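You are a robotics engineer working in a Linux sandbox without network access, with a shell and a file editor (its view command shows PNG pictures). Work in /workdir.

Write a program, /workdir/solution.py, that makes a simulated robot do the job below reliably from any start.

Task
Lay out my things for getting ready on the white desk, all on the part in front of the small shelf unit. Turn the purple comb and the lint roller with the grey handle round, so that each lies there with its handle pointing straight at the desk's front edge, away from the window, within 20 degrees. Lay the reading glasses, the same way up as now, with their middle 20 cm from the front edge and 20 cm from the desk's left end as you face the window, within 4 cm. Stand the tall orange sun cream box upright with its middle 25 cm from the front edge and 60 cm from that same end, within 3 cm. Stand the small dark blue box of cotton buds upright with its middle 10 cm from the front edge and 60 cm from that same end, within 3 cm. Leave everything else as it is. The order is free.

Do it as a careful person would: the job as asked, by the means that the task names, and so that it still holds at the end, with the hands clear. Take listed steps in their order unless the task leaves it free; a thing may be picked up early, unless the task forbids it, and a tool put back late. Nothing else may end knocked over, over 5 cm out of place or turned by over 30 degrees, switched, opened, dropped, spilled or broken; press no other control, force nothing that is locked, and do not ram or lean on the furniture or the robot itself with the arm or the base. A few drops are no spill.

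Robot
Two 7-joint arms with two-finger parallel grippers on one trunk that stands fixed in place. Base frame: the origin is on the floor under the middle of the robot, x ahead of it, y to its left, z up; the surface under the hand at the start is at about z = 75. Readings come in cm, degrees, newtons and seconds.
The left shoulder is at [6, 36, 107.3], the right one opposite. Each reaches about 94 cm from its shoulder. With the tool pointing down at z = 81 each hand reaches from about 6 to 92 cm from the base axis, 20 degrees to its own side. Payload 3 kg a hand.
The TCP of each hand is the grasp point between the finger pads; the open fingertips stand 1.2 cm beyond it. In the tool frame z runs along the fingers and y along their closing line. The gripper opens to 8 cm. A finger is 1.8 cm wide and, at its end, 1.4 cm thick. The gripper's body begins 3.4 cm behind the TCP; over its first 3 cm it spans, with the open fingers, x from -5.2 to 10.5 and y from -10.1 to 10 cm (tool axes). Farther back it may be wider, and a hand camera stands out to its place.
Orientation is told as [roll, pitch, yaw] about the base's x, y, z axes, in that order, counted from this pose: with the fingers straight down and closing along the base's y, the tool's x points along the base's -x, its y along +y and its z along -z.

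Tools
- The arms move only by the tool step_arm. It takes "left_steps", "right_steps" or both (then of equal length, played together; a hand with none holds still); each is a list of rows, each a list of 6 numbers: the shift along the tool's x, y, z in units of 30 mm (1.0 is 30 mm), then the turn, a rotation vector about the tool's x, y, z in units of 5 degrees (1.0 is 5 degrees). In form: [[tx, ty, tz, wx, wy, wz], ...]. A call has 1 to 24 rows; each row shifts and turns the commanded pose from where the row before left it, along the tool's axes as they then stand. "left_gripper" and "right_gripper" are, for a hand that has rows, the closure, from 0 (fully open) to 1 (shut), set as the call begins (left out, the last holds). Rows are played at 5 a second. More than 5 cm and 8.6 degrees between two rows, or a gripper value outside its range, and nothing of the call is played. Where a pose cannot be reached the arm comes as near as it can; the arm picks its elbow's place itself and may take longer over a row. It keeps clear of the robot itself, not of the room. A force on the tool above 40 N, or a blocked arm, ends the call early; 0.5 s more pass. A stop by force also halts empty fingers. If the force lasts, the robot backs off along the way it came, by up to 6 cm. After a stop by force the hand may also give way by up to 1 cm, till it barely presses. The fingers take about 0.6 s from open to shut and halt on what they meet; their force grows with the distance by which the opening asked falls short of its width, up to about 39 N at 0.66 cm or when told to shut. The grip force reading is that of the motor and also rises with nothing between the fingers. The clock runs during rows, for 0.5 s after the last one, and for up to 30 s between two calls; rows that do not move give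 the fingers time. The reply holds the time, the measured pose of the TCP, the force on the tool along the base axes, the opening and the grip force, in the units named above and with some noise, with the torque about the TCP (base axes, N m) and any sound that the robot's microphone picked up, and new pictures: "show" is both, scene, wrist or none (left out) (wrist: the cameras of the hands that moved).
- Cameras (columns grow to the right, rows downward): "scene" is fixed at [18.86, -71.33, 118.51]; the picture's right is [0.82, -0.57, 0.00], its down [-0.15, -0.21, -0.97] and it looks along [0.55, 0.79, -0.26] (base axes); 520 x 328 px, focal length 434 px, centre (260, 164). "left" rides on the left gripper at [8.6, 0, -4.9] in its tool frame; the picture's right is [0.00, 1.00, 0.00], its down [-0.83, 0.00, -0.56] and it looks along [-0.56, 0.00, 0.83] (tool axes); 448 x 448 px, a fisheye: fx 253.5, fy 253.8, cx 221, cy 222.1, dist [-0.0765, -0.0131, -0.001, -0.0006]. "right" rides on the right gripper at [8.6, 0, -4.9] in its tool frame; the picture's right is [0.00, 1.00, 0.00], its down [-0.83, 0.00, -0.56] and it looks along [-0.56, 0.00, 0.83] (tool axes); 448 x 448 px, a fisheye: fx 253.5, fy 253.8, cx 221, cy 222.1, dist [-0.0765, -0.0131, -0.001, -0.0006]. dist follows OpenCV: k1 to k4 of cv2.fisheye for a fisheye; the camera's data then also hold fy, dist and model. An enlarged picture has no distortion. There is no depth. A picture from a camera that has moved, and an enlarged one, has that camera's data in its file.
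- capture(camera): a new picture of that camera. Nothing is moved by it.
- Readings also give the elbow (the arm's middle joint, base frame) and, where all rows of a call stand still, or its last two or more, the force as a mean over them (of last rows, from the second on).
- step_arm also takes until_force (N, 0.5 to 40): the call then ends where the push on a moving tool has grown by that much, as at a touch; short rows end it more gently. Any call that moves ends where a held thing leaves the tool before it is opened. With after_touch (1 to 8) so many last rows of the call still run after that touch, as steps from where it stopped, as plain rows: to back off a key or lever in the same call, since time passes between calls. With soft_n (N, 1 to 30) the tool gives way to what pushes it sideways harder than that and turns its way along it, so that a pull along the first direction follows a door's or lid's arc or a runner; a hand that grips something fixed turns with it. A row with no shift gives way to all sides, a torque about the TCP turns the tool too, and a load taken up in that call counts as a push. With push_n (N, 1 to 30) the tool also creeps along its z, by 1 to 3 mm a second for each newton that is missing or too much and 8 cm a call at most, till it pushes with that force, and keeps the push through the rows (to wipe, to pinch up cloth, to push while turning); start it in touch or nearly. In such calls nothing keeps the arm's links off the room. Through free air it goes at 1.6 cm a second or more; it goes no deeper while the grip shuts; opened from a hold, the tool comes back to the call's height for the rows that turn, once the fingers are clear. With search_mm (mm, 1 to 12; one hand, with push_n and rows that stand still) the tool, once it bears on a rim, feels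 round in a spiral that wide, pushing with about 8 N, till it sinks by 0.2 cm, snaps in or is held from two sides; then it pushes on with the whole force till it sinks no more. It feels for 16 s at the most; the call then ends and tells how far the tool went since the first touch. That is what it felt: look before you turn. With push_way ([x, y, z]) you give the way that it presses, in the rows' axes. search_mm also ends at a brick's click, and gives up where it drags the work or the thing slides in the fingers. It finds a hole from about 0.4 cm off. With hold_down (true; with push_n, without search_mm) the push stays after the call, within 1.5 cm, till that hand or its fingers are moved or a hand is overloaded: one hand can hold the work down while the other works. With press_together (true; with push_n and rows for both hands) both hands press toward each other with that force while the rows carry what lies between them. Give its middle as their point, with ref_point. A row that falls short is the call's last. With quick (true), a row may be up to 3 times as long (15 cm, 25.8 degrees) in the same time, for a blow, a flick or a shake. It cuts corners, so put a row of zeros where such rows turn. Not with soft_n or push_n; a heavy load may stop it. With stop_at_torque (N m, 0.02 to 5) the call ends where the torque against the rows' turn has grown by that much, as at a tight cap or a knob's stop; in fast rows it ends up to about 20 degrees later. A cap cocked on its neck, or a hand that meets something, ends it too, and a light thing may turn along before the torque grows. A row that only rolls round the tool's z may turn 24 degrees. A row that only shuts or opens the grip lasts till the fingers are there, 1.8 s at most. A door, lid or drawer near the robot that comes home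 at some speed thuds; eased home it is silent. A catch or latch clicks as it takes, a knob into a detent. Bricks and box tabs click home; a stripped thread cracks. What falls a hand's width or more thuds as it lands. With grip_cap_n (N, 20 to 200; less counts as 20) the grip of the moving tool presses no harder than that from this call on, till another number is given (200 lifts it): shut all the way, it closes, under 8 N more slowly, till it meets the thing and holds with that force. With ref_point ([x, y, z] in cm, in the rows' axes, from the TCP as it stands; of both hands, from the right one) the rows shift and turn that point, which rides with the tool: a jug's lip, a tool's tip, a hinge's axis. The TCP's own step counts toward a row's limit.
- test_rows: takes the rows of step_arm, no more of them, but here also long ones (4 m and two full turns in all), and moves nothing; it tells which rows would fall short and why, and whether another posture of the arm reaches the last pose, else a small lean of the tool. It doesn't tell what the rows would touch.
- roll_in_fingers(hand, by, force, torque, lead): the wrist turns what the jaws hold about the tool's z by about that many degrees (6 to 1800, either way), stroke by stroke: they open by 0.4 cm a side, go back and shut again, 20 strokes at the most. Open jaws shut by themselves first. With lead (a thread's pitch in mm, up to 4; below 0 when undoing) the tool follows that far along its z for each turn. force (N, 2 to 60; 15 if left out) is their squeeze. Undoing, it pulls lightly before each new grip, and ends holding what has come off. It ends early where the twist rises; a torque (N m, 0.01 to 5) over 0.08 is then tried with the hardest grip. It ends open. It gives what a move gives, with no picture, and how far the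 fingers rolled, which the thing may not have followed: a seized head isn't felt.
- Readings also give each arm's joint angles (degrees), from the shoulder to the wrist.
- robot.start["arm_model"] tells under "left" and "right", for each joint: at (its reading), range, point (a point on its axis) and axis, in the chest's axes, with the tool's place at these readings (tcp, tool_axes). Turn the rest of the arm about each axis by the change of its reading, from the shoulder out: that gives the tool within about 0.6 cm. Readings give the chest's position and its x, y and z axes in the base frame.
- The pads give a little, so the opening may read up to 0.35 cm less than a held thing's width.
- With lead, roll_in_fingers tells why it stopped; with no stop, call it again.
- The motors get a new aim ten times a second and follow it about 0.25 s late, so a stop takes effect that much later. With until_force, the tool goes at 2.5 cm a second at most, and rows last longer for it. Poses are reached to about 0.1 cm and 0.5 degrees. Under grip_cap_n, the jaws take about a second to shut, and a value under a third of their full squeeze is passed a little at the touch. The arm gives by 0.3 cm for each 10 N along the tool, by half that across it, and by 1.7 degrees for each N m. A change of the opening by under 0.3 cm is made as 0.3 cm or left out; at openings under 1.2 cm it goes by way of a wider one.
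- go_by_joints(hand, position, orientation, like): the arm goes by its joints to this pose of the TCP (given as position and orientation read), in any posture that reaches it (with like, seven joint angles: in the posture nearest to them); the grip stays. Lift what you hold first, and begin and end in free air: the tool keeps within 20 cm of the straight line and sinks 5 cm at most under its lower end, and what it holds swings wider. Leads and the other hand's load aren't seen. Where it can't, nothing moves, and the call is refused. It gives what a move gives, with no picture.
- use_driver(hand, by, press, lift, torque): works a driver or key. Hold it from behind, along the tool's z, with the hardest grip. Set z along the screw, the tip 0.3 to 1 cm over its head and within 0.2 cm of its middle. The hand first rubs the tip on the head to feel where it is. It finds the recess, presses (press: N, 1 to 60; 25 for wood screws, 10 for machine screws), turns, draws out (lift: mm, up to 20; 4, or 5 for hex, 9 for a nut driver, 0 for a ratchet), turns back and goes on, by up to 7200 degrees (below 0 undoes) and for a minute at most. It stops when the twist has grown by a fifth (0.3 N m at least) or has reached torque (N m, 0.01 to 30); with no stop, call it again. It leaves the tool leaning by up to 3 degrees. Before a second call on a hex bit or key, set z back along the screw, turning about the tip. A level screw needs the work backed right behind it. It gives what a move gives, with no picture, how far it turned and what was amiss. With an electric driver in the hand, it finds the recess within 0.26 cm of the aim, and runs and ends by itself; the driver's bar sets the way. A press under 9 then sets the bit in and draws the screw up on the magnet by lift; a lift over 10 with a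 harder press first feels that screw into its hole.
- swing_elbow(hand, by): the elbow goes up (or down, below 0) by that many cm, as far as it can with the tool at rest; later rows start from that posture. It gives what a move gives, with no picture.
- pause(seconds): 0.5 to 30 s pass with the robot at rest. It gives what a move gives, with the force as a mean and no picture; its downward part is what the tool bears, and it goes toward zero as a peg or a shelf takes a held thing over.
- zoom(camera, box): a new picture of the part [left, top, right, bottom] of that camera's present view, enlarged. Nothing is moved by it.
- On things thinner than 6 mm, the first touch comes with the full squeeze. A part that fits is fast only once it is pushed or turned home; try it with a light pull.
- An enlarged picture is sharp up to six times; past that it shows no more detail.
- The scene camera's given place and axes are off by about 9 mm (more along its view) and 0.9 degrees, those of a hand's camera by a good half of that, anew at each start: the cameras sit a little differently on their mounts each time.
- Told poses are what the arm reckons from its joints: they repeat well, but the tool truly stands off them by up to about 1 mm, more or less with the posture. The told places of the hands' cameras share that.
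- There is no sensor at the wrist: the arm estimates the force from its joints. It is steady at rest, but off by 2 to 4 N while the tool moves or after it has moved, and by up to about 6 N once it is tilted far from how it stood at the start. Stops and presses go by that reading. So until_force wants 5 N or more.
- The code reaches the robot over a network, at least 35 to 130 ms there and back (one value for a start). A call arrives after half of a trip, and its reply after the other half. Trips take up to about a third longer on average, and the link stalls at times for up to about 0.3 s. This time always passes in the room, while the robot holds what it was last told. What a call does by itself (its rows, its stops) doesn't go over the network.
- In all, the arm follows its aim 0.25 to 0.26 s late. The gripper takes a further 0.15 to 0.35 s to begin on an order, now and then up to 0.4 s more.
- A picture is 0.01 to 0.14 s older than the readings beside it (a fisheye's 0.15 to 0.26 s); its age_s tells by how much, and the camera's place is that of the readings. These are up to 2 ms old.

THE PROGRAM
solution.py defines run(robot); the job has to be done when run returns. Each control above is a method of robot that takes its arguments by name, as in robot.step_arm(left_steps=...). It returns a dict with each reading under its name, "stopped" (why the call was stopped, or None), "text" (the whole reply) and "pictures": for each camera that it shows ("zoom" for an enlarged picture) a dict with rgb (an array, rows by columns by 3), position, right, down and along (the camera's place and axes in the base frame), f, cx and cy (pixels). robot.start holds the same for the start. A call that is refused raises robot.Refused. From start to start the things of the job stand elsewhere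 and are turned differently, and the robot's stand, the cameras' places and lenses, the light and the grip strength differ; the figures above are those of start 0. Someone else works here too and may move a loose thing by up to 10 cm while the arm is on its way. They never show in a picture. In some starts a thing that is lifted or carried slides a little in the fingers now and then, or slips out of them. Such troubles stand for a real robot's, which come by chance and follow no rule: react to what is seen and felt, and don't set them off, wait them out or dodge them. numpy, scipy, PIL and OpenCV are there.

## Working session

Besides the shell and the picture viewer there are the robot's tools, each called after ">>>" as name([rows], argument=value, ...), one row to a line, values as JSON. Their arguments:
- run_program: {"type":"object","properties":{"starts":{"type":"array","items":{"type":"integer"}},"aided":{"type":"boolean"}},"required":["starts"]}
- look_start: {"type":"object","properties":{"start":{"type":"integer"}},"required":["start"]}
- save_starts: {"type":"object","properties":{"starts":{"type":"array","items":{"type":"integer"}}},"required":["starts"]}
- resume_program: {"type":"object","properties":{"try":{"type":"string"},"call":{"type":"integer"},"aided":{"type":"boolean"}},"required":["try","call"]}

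Start 0 reads:
time_s: 0.0
left_position: [48.33, 21.18, 118.12]
left_orientation: [0.1, 0.0, 0.0]
left_wrist_force: [0.0, 0.0, 0.0]
left_ft_torque: [0.0, 0.0, 0.0]
left_grip_width: 8.0
left_grip_force: 0.1
left_joint angles: [9.6, -20.5, 8.4, 123.8, 2.9, 76.5, 16.7]
left_elbow: [2.42, 35.42, 139.79]
right_position: [61.47, -22.14, 120.75]
right_orientation: [0.0, 0.0, 0.0]
right_wrist_force: [0.0, 0.0, 0.0]
right_ft_torque: [0.0, 0.0, 0.0]
right_grip_width: 8.0
right_grip_force: 0.1
right_joint angles: [8.6, 1.8, 5.6, 96.2, -0.2, 82.0, 14.2]
right_elbow: [15.01, -33.81, 138.61]
chest position: [0.01, 0.0, 107.31]
chest axes: [[1.0, -0.0002, 0.0], [0.0002, 1.0, 0.0], [0.0, 0.0, 1.0]]
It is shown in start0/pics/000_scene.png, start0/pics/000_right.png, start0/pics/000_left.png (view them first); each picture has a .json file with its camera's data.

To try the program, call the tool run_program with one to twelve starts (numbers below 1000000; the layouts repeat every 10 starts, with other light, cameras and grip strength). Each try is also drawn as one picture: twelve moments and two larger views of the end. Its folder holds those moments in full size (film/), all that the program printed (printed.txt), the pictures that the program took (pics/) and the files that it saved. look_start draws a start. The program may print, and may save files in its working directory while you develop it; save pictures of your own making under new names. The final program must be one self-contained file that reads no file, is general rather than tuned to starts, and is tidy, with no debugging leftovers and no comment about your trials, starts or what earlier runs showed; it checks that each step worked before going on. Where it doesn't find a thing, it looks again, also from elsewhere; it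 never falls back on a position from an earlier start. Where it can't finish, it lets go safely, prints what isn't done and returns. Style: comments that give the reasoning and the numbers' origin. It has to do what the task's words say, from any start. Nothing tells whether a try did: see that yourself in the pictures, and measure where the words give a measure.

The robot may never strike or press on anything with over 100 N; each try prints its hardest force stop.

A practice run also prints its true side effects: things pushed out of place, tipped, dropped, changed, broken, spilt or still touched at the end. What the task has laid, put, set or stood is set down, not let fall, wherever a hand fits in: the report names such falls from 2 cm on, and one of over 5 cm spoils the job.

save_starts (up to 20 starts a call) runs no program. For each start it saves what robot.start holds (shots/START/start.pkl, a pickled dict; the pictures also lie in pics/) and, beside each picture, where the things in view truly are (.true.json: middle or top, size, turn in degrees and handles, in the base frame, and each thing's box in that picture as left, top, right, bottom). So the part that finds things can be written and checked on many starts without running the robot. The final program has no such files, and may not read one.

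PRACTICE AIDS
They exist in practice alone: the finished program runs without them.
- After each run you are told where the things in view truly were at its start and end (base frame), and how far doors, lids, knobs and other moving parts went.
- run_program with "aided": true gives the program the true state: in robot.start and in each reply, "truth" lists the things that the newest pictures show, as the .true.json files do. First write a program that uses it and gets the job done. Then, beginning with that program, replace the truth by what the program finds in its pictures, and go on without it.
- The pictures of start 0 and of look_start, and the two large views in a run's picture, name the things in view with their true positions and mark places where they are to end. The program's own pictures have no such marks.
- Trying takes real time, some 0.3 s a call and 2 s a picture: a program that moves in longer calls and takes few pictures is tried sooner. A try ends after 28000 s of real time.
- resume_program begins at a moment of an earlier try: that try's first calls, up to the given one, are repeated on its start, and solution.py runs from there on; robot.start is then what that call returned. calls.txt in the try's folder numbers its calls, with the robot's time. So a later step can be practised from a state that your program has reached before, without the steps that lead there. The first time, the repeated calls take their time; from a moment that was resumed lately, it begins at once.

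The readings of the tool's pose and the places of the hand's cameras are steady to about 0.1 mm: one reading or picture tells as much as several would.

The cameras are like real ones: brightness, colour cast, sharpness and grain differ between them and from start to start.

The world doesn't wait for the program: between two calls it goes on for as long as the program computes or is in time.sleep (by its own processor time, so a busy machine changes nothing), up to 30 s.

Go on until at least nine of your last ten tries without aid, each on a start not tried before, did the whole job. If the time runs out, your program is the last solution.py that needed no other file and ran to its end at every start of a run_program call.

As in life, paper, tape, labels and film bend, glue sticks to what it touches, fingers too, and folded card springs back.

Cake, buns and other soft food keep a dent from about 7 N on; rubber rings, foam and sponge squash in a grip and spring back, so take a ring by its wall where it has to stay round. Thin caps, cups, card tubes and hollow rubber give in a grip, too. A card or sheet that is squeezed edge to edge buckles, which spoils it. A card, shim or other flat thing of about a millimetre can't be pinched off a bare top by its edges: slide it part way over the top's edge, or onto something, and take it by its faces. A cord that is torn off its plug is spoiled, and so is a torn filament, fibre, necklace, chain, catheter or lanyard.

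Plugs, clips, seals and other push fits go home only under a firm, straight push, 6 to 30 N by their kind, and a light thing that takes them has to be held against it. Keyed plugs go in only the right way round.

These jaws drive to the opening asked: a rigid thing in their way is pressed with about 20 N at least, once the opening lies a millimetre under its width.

```bash
cd /workdir; ls -laR . | head -50; cat start0/pics/*.json; nproc; free -g; python3 -c "import cv2, scipy, numpy, sys; print(cv2.__version__, scipy.__version__, numpy.__version__, sys.version)"; pip list 2>/dev/null
```

```text
.:
total 16
drwxr-xr-x  4 agent agent 4096 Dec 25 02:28 .
drwxr-xr-x 22 root  root  4096 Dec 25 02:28 ..
drwxr-xr-x  2 agent agent 4096 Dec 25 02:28 pics
drwxr-xr-x  3 agent agent 4096 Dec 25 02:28 start0

./pics:
total 8
drwxr-xr-x 2 agent agent 4096 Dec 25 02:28 .
drwxr-xr-x 4 agent agent 4096 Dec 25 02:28 ..

./start0:
total 12
drwxr-xr-x 3 agent agent 4096 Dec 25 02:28 .
drwxr-xr-x 4 agent agent 4096 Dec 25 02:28 ..
drwxr-xr-x 2 agent agent 4096 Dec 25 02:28 pics

./start0/pics:
total 856
drwxr-xr-x 2 agent agent   4096 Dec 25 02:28 .
drwxr-xr-x 3 agent agent   4096 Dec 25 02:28 ..
-rw-r--r-- 1 agent agent    271 Jan  1  1970 000_left.json
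-rw-r--r-- 1 agent agent 283918 Jan  1  1970 000_left.png
-rw-r--r-- 1 agent agent    273 Jan  1  1970 000_right.json
-rw-r--r-- 1 agent agent 298990 Jan  1  1970 000_right.png
-rw-r--r-- 1 agent agent    195 Jan  1  1970 000_scene.json
-rw-r--r-- 1 agent agent 270121 Jan  1  1970 000_scene.png
{"position": [39.72, 21.2, 122.96], "right": [-0.0005, 1.0, 0.0037], "down": [0.8268, -0.0017, 0.5624], "along": [0.5625, 0.0033, -0.8268], "f": 253.5, "cx": 221.0, "cy": 222.1, "fy": 253.8, "dist": [-0.0765, -0.0131, -0.001, -0.0006], "model": "fisheye", "age_s": 0.203}{"position": [52.93, -22.16, 125.67], "right": [-0.0007, 1.0, 0.0012], "down": [0.8272, -0.0001, 0.5619], "along": [0.5619, 0.0014, -0.8272], "f": 253.5, "cx": 221.0, "cy": 222.1, "fy": 253.8, "dist": [-0.0765, -0.0131, -0.001, -0.0006], "model": "fisheye", "age_s": 0.223}{"position": [18.86, -71.33, 118.51], "right": [0.82, -0.5723, 0.0], "down": [-0.1494, -0.2141, -0.9653], "along": [0.5525, 0.7916, -0.2611], "f": 434.5, "cx": 260.0, "cy": 164.0, "age_s": 0.086}2
               total        used        free      shared  buff/cache   available
Mem:               3           0           3           0           0           3
Swap:              0           0           0
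4.12.0 1.16.1 2.3.5 3.13.15 (main, Aug  5 2026, 12:25:43) [GCC 15.3.0]
```

View /workdir/start0/pics/000_scene.png

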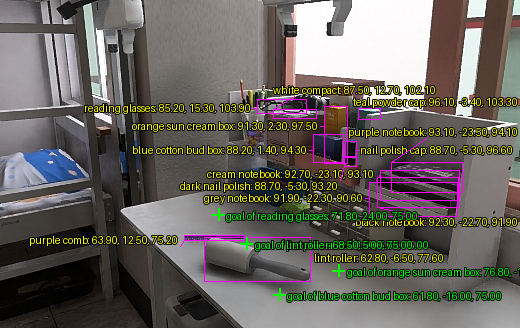

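View /workdir/start0/pics/000_right.png

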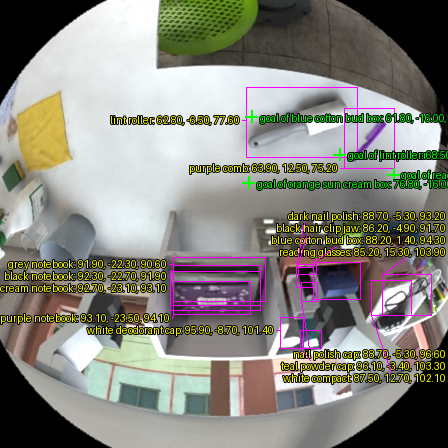

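View /workdir/start0/pics/000_left.png

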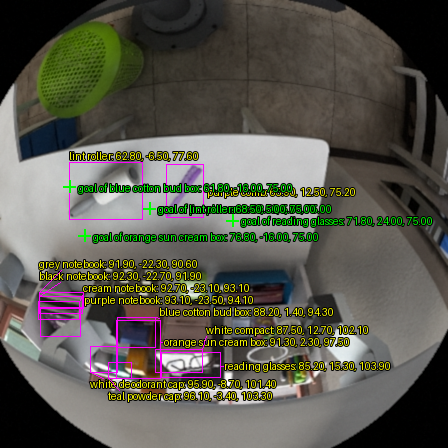

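>>> save_starts(starts=[0,1,2,3,4,5,6,7,8,9,10,11,12,13,14,15,16,17,18,19])

```text
shots/0: start.pkl, pics/000_scene.true.json, pics/000_right.true.json, pics/000_left.true.json
shots/1: start.pkl, pics/000_scene.true.json, pics/000_right.true.json, pics/000_left.true.json
shots/2: start.pkl, pics/000_scene.true.json, pics/000_right.true.json, pics/000_left.true.json
shots/3: start.pkl, pics/000_scene.true.json, pics/000_right.true.json, pics/000_left.true.json
shots/4: start.pkl, pics/000_scene.true.json, pics/000_right.true.json, pics/000_left.true.json
shots/5: start.pkl, pics/000_scene.true.json, pics/000_right.true.json, pics/000_left.true.json
shots/6: start.pkl, pics/000_scene.true.json, pics/000_right.true.json, pics/000_left.true.json
shots/7: start.pkl, pics/000_scene.true.json, pics/000_right.true.json, pics/000_left.true.json
shots/8: start.pkl, pics/000_scene.true.json, pics/000_right.true.json, pics/000_left.true.json
shots/9: start.pkl, pics/000_scene.true.json, pics/000_right.true.json, pics/000_left.true.json
shots/10: start.pkl, pics/000_scene.true.json, pics/000_right.true.json, pics/000_left.true.json
shots/11: start.pkl, pics/000_scene.true.json, pics/000_right.true.json, pics/000_left.true.json
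shots/12: start.pkl, pics/000_scene.true.json, pics/000_right.true.json, pics/000_left.true.json
shots/13: start.pkl, pics/000_scene.true.json, pics/000_right.true.json, pics/000_left.true.json
shots/14: start.pkl, pics/000_scene.true.json, pics/000_right.true.json, pics/000_left.true.json
shots/15: start.pkl, pics/000_scene.true.json, pics/000_right.true.json, pics/000_left.true.json
shots/16: start.pkl, pics/000_scene.true.json, pics/000_right.true.json, pics/000_left.true.json
shots/17: start.pkl, pics/000_scene.true.json, pics/000_right.true.json, pics/000_left.true.json
shots/18: start.pkl, pics/000_scene.true.json, pics/000_right.true.json, pics/000_left.true.json
shots/19: start.pkl, pics/000_scene.true.json, pics/000_right.true.json, pics/000_left.true.json
```

>>> look_start(start=1)

```text
time_s: 0.0
left_position: [34.53, 39.15, 127.18]
left_orientation: [0.0, 0.0, 0.0]
left_wrist_force: [0.0, 0.0, 0.0]
left_ft_torque: [0.0, 0.0, 0.0]
left_grip_width: 7.99
left_grip_force: 0.0
left_joint angles: [3.4, -46.8, -5.6, 129.5, -4.1, 97.1, -0.9]
left_elbow: [-11.3, 37.82, 134.89]
right_position: [48.53, 0.79, 118.83]
right_orientation: [0.0, 0.0, -0.1]
right_wrist_force: [0.0, 0.0, 0.0]
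right_ft_torque: [0.0, 0.0, 0.0]
right_grip_width: 7.99
right_grip_force: 0.1
right_joint angles: [36.1, -0.1, 4.7, 101.4, 0.0, 78.8, 40.9]
right_elbow: [12.2, -30.6, 138.9]
chest position: [0.0, 0.01, 107.29]
chest axes: [[1.0, 0.0, 0.0], [0.0, 1.0, 0.0], [0.0, 0.0, 1.0]]
pictures: runs/002_start1/pics/000_scene.png, runs/002_start1/pics/000_right.png, runs/002_start1/pics/000_left.png
```

```bash
cd /workdir; ls -R shots/0; cat shots/0/pics/000_scene.true.json; echo; cat shots/0/pics/000_left.true.json; python3 -c "
import pickle
d=pickle.load(open('shots/0/start.pkl','rb'))
for k,v in d.items():
    if k=='pictures':
        for c,p in v.items(): print(c,{a:(b.shape if a=='rgb' else b) for a,b in p.items()})
    else: print(k,':',v)
"
```

```text
shots/0:
pics
start.pkl

shots/0/pics:
000_left.json
000_left.png
000_left.true.json
000_right.json
000_right.png
000_right.true.json
000_scene.json
000_scene.png
000_scene.true.json
{"time_s": 0.0, "things": [{"name": "purple comb", "centre": [63.9, 12.5, 75.2], "size": [14.0, 2.4, 0.4], "yaw": -36.0, "tilt": 0, "foot_top_z": [75.0, 75.4], "box": [184, 235, 244, 240]}, {"name": "window desk top", "top": [68.5, 5.0, 75.0], "size": [74.0, 30.0], "yaw": -90.0}, {"name": "lint roller", "centre": [62.8, -6.5, 77.6], "size": [21.7, 5.1, 5.1], "yaw": 115.0, "tilt": 0, "foot_top_z": [75.0, 80.1], "handles": [[65.2, -11.6, 77.6]], "box": [204, 237, 310, 281]}, {"name": "reading glasses", "centre": [85.2, 15.3, 103.9], "size": [13.0, 2.3, 2.9], "yaw": -60.0, "tilt": 0, "foot_top_z": [102.5, 105.4], "box": [257, 99, 306, 113]}, {"name": "orange sun cream box", "centre": [91.3, 2.3, 97.5], "size": [4.2, 2.8, 14.2], "yaw": -90.0, "tilt": 0, "foot_top_z": [90.4, 104.6], "box": [324, 106, 347, 163]}, {"name": "blue cotton bud box", "centre":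 [88.2, 1.4, 94.3], "size": [7.2, 2.6, 7.8], "yaw": -90.0, "tilt": 0, "foot_top_z": [90.4, 98.2], "box": [313, 134, 343, 162]}, {"name": "nail polish cap", "centre": [88.7, -5.3, 96.6], "size": [2.1, 2.1, 3.2], "yaw": -90.0, "tilt": 0, "foot_top_z": [95.0, 98.2], "box": [345, 141, 356, 157]}, {"name": "purple notebook", "centre": [93.1, -23.5, 94.1], "size": [14.0, 9.0, 1.1], "yaw": -88.0, "tilt": 0, "foot_top_z": [93.6, 94.7], "box": [391, 162, 462, 192]}, {"name": "white deodorant cap", "centre": [95.9, -8.7, 101.4], "size": [4.5, 4.5, 4.5], "yaw": -90.0, "tilt": 0, "foot_top_z": [99.1, 103.6]}, {"name": "cream notebook", "centre": [92.7, -23.1, 93.1], "size": [16.5, 10.8, 1.0], "yaw": -91.0, "tilt": 0, "foot_top_z": [92.6, 93.6], "box": [380, 170, 459, 200]}, {"name": "black hair clip jaw", "centre": [86.2, -4.9, 91.7], "moves": "turns", "axis": [0.1, -0.99, 0.0], "pivot": [85.5, -5.0, 92.5], "now": -0.0, "shut_open": [0.0, 55.0]}, {"name": "black notebook", "centre": [92.3, -22.7, 91.9], "size": [16.0, 11.2, 1.4], "yaw": -89.0, "tilt": 0, "foot_top_z": [91.2, 92.6], "box": [377, 177, 458, 207]}, {"name": "dark nail polish", "centre": [88.7, -5.3, 93.2], "size": [2.4, 2.4, 5.6], "yaw": -90.0, "tilt": 0, "foot_top_z": [90.4, 96.0], "box": [344, 156, 356, 166]}, {"name": "grey notebook", "centre": [91.9, -22.3, 90.6], "size": [17.5, 12.2, 1.2], "yaw": -90.0, "tilt": 0, "foot_top_z": [90.0, 91.2], "box": [369, 182, 457, 216]}, {"name": "teal powder cap", "centre": [96.1, -3.4, 103.3], "size": [5.1, 3.8, 2.0], "yaw": -90.0, "tilt": 0, "foot_top_z": [102.3, 104.3], "box": [358, 108, 380, 119]}, {"name": "white compact", "centre": [87.5, 12.7, 102.1], "size": [7.8, 8.5, 0.7], "yaw": -83.0, "tilt": 0, "foot_top_z": [101.8, 102.5], "box": [273, 109, 316, 118]}]}
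{"time_s": 0.0, "things": [{"name": "purple comb", "centre": [63.9, 12.5, 75.2], "size": [14.0, 2.4, 0.4], "yaw": -36.0, "tilt": 0, "foot_top_z": [75.0, 75.4], "box": [166, 164, 203, 217]}, {"name": "window desk top", "top": [68.5, 5.0, 75.0], "size": [74.0, 30.0], "yaw": -90.0}, {"name": "lint roller", "centre": [62.8, -6.5, 77.6], "size": [21.7, 5.1, 5.1], "yaw": 115.0, "tilt": 0, "foot_top_z": [75.0, 80.1], "handles": [[65.2, -11.6, 77.6]], "box": [69, 162, 142, 219]}, {"name": "reading glasses", "centre": [85.2, 15.3, 103.9], "size": [13.0, 2.3, 2.9], "yaw": -60.0, "tilt": 0, "foot_top_z": [102.5, 105.4], "box": [161, 352, 220, 377]}, {"name": "orange sun cream box", "centre": [91.3, 2.3, 97.5], "size": [4.2, 2.8, 14.2], "yaw": -90.0, "tilt": 0, "foot_top_z": [90.4, 104.6], "box": [116, 320, 160, 378]}, {"name": "blue cotton bud box", "centre": [88.2, 1.4, 94.3], "size": [7.2, 2.6, 7.8], "yaw": -90.0, "tilt": 0, "foot_top_z": [90.4, 98.2], "box": [117, 317, 155, 347]}, {"name": "nail polish cap", "centre": [88.7, -5.3, 96.6], "size": [2.1, 2.1, 3.2], "yaw": -90.0, "tilt": 0, "foot_top_z": [95.0, 98.2]}, {"name": "purple notebook", "centre": [93.1, -23.5, 94.1], "size": [14.0, 9.0, 1.1], "yaw": -88.0, "tilt": 0, "foot_top_z": [93.6, 94.7], "box": [40, 307, 80, 336]}, {"name": "white deodorant cap", "centre": [95.9, -8.7, 101.4], "size": [4.5, 4.5, 4.5], "yaw": -90.0, "tilt": 0, "foot_top_z": [99.1, 103.6], "box": [90, 346, 117, 372]}, {"name": "cream notebook", "centre": [92.7, -23.1, 93.1], "size": [16.5, 10.8, 1.0], "yaw": -91.0, "tilt": 0, "foot_top_z": [92.6, 93.6], "box": [38, 301, 79, 319]}, {"name": "black hair clip jaw", "centre": [86.2, -4.9, 91.7], "moves": "turns", "axis": [0.1, -0.99, 0.0], "pivot": [85.5, -5.0, 92.5], "now": -0.0, "shut_open": [0.0, 55.0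]}, {"name": "black notebook", "centre": [92.3, -22.7, 91.9], "size": [16.0, 11.2, 1.4], "yaw": -89.0, "tilt": 0, "foot_top_z": [91.2, 92.6], "box": [39, 296, 82, 313]}, {"name": "dark nail polish", "centre": [88.7, -5.3, 93.2], "size": [2.4, 2.4, 5.6], "yaw": -90.0, "tilt": 0, "foot_top_z": [90.4, 96.0]}, {"name": "grey notebook", "centre": [91.9, -22.3, 90.6], "size": [17.5, 12.2, 1.2], "yaw": -90.0, "tilt": 0, "foot_top_z": [90.0, 91.2], "box": [39, 292, 83, 308]}, {"name": "teal powder cap", "centre": [96.1, -3.4, 103.3], "size": [5.1, 3.8, 2.0], "yaw": -90.0, "tilt": 0, "foot_top_z": [102.3, 104.3], "box": [108, 362, 131, 378]}, {"name": "white compact", "centre": [87.5, 12.7, 102.1], "size": [7.8, 8.5, 0.7], "yaw": -83.0, "tilt": 0, "foot_top_z": [101.8, 102.5], "box": [155, 349, 202, 372]}]}stopped : None
text : time_s: 0.0
left_position: [48.33, 21.18, 118.12]
left_orientation: [0.1, 0.0, 0.0]
left_wrist_force: [0.0, 0.0, 0.0]
left_ft_torque: [0.0, 0.0, 0.0]
left_grip_width: 8.0
left_grip_force: 0.1
left_joint angles: [9.6, -20.5, 8.4, 123.8, 2.9, 76.5, 16.7]
left_elbow: [2.42, 35.42, 139.79]
right_position: [61.47, -22.14, 120.75]
right_orientation: [0.0, 0.0, 0.0]
right_wrist_force: [0.0, 0.0, 0.0]
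right_ft_torque: [0.0, 0.0, 0.0]
right_grip_width: 8.0
right_grip_force: 0.1
right_joint angles: [8.6, 1.8, 5.6, 96.2, -0.2, 82.0, 14.2]
right_elbow: [15.01, -33.81, 138.61]
chest position: [0.01, 0.0, 107.31]
chest axes: [[1.0, -0.0002, 0.0], [0.0002, 1.0, 0.0], [0.0, 0.0, 1.0]]
time_s : 0.0
left_position : [48.33, 21.18, 118.12]
left_orientation : [0.1, 0.0, 0.0]
left_wrist_force : [0.0, 0.0, 0.0]
left_ft_torque : [0.0, 0.0, 0.0]
left_grip_width : 8.0
left_grip_force : 0.1
left_joint angles : [9.6, -20.5, 8.4, 123.8, 2.9, 76.5, 16.7]
left_elbow : [2.42, 35.42, 139.79]
right_position : [61.47, -22.14, 120.75]
right_orientation : [0.0, 0.0, 0.0]
right_wrist_force : [0.0, 0.0, 0.0]
right_ft_torque : [0.0, 0.0, 0.0]
right_grip_width : 8.0
right_grip_force : 0.1
right_joint angles : [8.6, 1.8, 5.6, 96.2, -0.2, 82.0, 14.2]
right_elbow : [15.01, -33.81, 138.61]
chest position : [0.01, 0.0, 107.31]
chest axes : [[1.0, -0.0002, 0.0], [0.0002, 1.0, 0.0], [0.0, 0.0, 1.0]]
scene {'position': array([ 18.86, -71.33, 118.51]), 'right': array([ 0.82  , -0.5723,  0.    ]), 'down': array([-0.1494, -0.2141, -0.9653]), 'along': array([ 0.5525,  0.7916, -0.2611]), 'f': 434.5, 'cx': 260.0, 'cy': 164.0, 'age_s': 0.086, 'rgb': (328, 520, 3)}
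right {'position': array([ 52.93, -22.16, 125.67]), 'right': array([-7.0e-04,  1.0e+00,  1.2e-03]), 'down': array([ 8.272e-01, -1.000e-04,  5.619e-01]), 'along': array([ 0.5619,  0.0014, -0.8272]), 'f': 253.5, 'cx': 221.0, 'cy': 222.1, 'fy': 253.8, 'dist': array([-0.0765, -0.0131, -0.001 , -0.0006]), 'model': 'fisheye', 'age_s': 0.223, 'rgb': (448, 448, 3)}
left {'position': array([ 39.72,  21.2 , 122.96]), 'right': array([-5.0e-04,  1.0e+00,  3.7e-03]), 'down': array([ 0.8268, -0.0017,  0.5624]), 'along': array([ 0.5625,  0.0033, -0.8268]), 'f': 253.5, 'cx': 221.0, 'cy': 222.1, 'fy': 253.8, 'dist': array([-0.0765, -0.0131, -0.001 , -0.0006]), 'model': 'fisheye', 'age_s': 0.203, 'rgb': (448, 448, 3)}
arm_model : {'left': {'at': [9.57, -20.52, 8.36, 123.84, 2.89, 76.53, 16.71], 'range': [[-164.0, 164.0], [-99.0, 99.0], [-164.0, 164.0], [6.0, 174.0], [-164.0, 164.0], [-33.0, 179.0], [-209.0, 119.0]], 'point': [[6.0, 36.0, 0.0], [6.0, 36.0, 0.0], [-4.92, 37.84, 29.59], [2.41, 35.39, 32.46], [39.9, 23.69, 31.5], [39.9, 23.69, 31.5], [48.33, 21.18, 20.8]], 'axis': [[0.0, 0.0, -1.0], [0.1662, 0.9861, 0.0], [0.3457, -0.0583, -0.9365], [0.2987, 0.953, 0.051], [-0.9314, 0.2794, 0.2335], [0.2878, 0.9577, 0.002], [0.0, -0.0021, 1.0]], 'slides': [False, False, False, False, False, False, False], 'tcp': [48.33, 21.2, 10.8], 'tool_axes': [[-1.0, 0.0002, 0.0], [0.0002, 1.0, 0.0021], [0.0, 0.0021, -1.0]]}, 'right': {'at': [8.56, 1.8, 5.59, 96.21, -0.18, 82.03, 14.19], 'range': [[-164.0, 164.0], [-99.0, 99.0], [-164.0, 164.0], [6.0, 174.0], [-164.0, 164.0], [-33.0, 179.0], [-209.0, 119.0]], 'point': [[6.0, -36.0, 0.0], [6.0, -36.0, 0.0], [6.98, -35.85, 31.58], [14.98, -33.84, 31.33], [52.97, -24.27, 34.15], [52.97, -24.27, 34.15], [61.49, -22.11, 23.45]], 'axis': [[0.0, 0.0, 1.0], [-0.1489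, 0.9889, 0.0], [0.0311, 0.0047, 0.9995], [-0.2445, 0.9697, 0.0031], [0.9601, 0.2425, -0.1391], [-0.2449, 0.9696, 0.0], [-0.0005, -0.0001, -1.0]], 'slides': [False, False, False, False, False, False, False], 'tcp': [61.49, -22.11, 13.45], 'tool_axes': [[-1.0, 0.0002, 0.0005], [0.0002, 1.0, -0.0001], [-0.0005, -0.0001, -1.0]]}}
```

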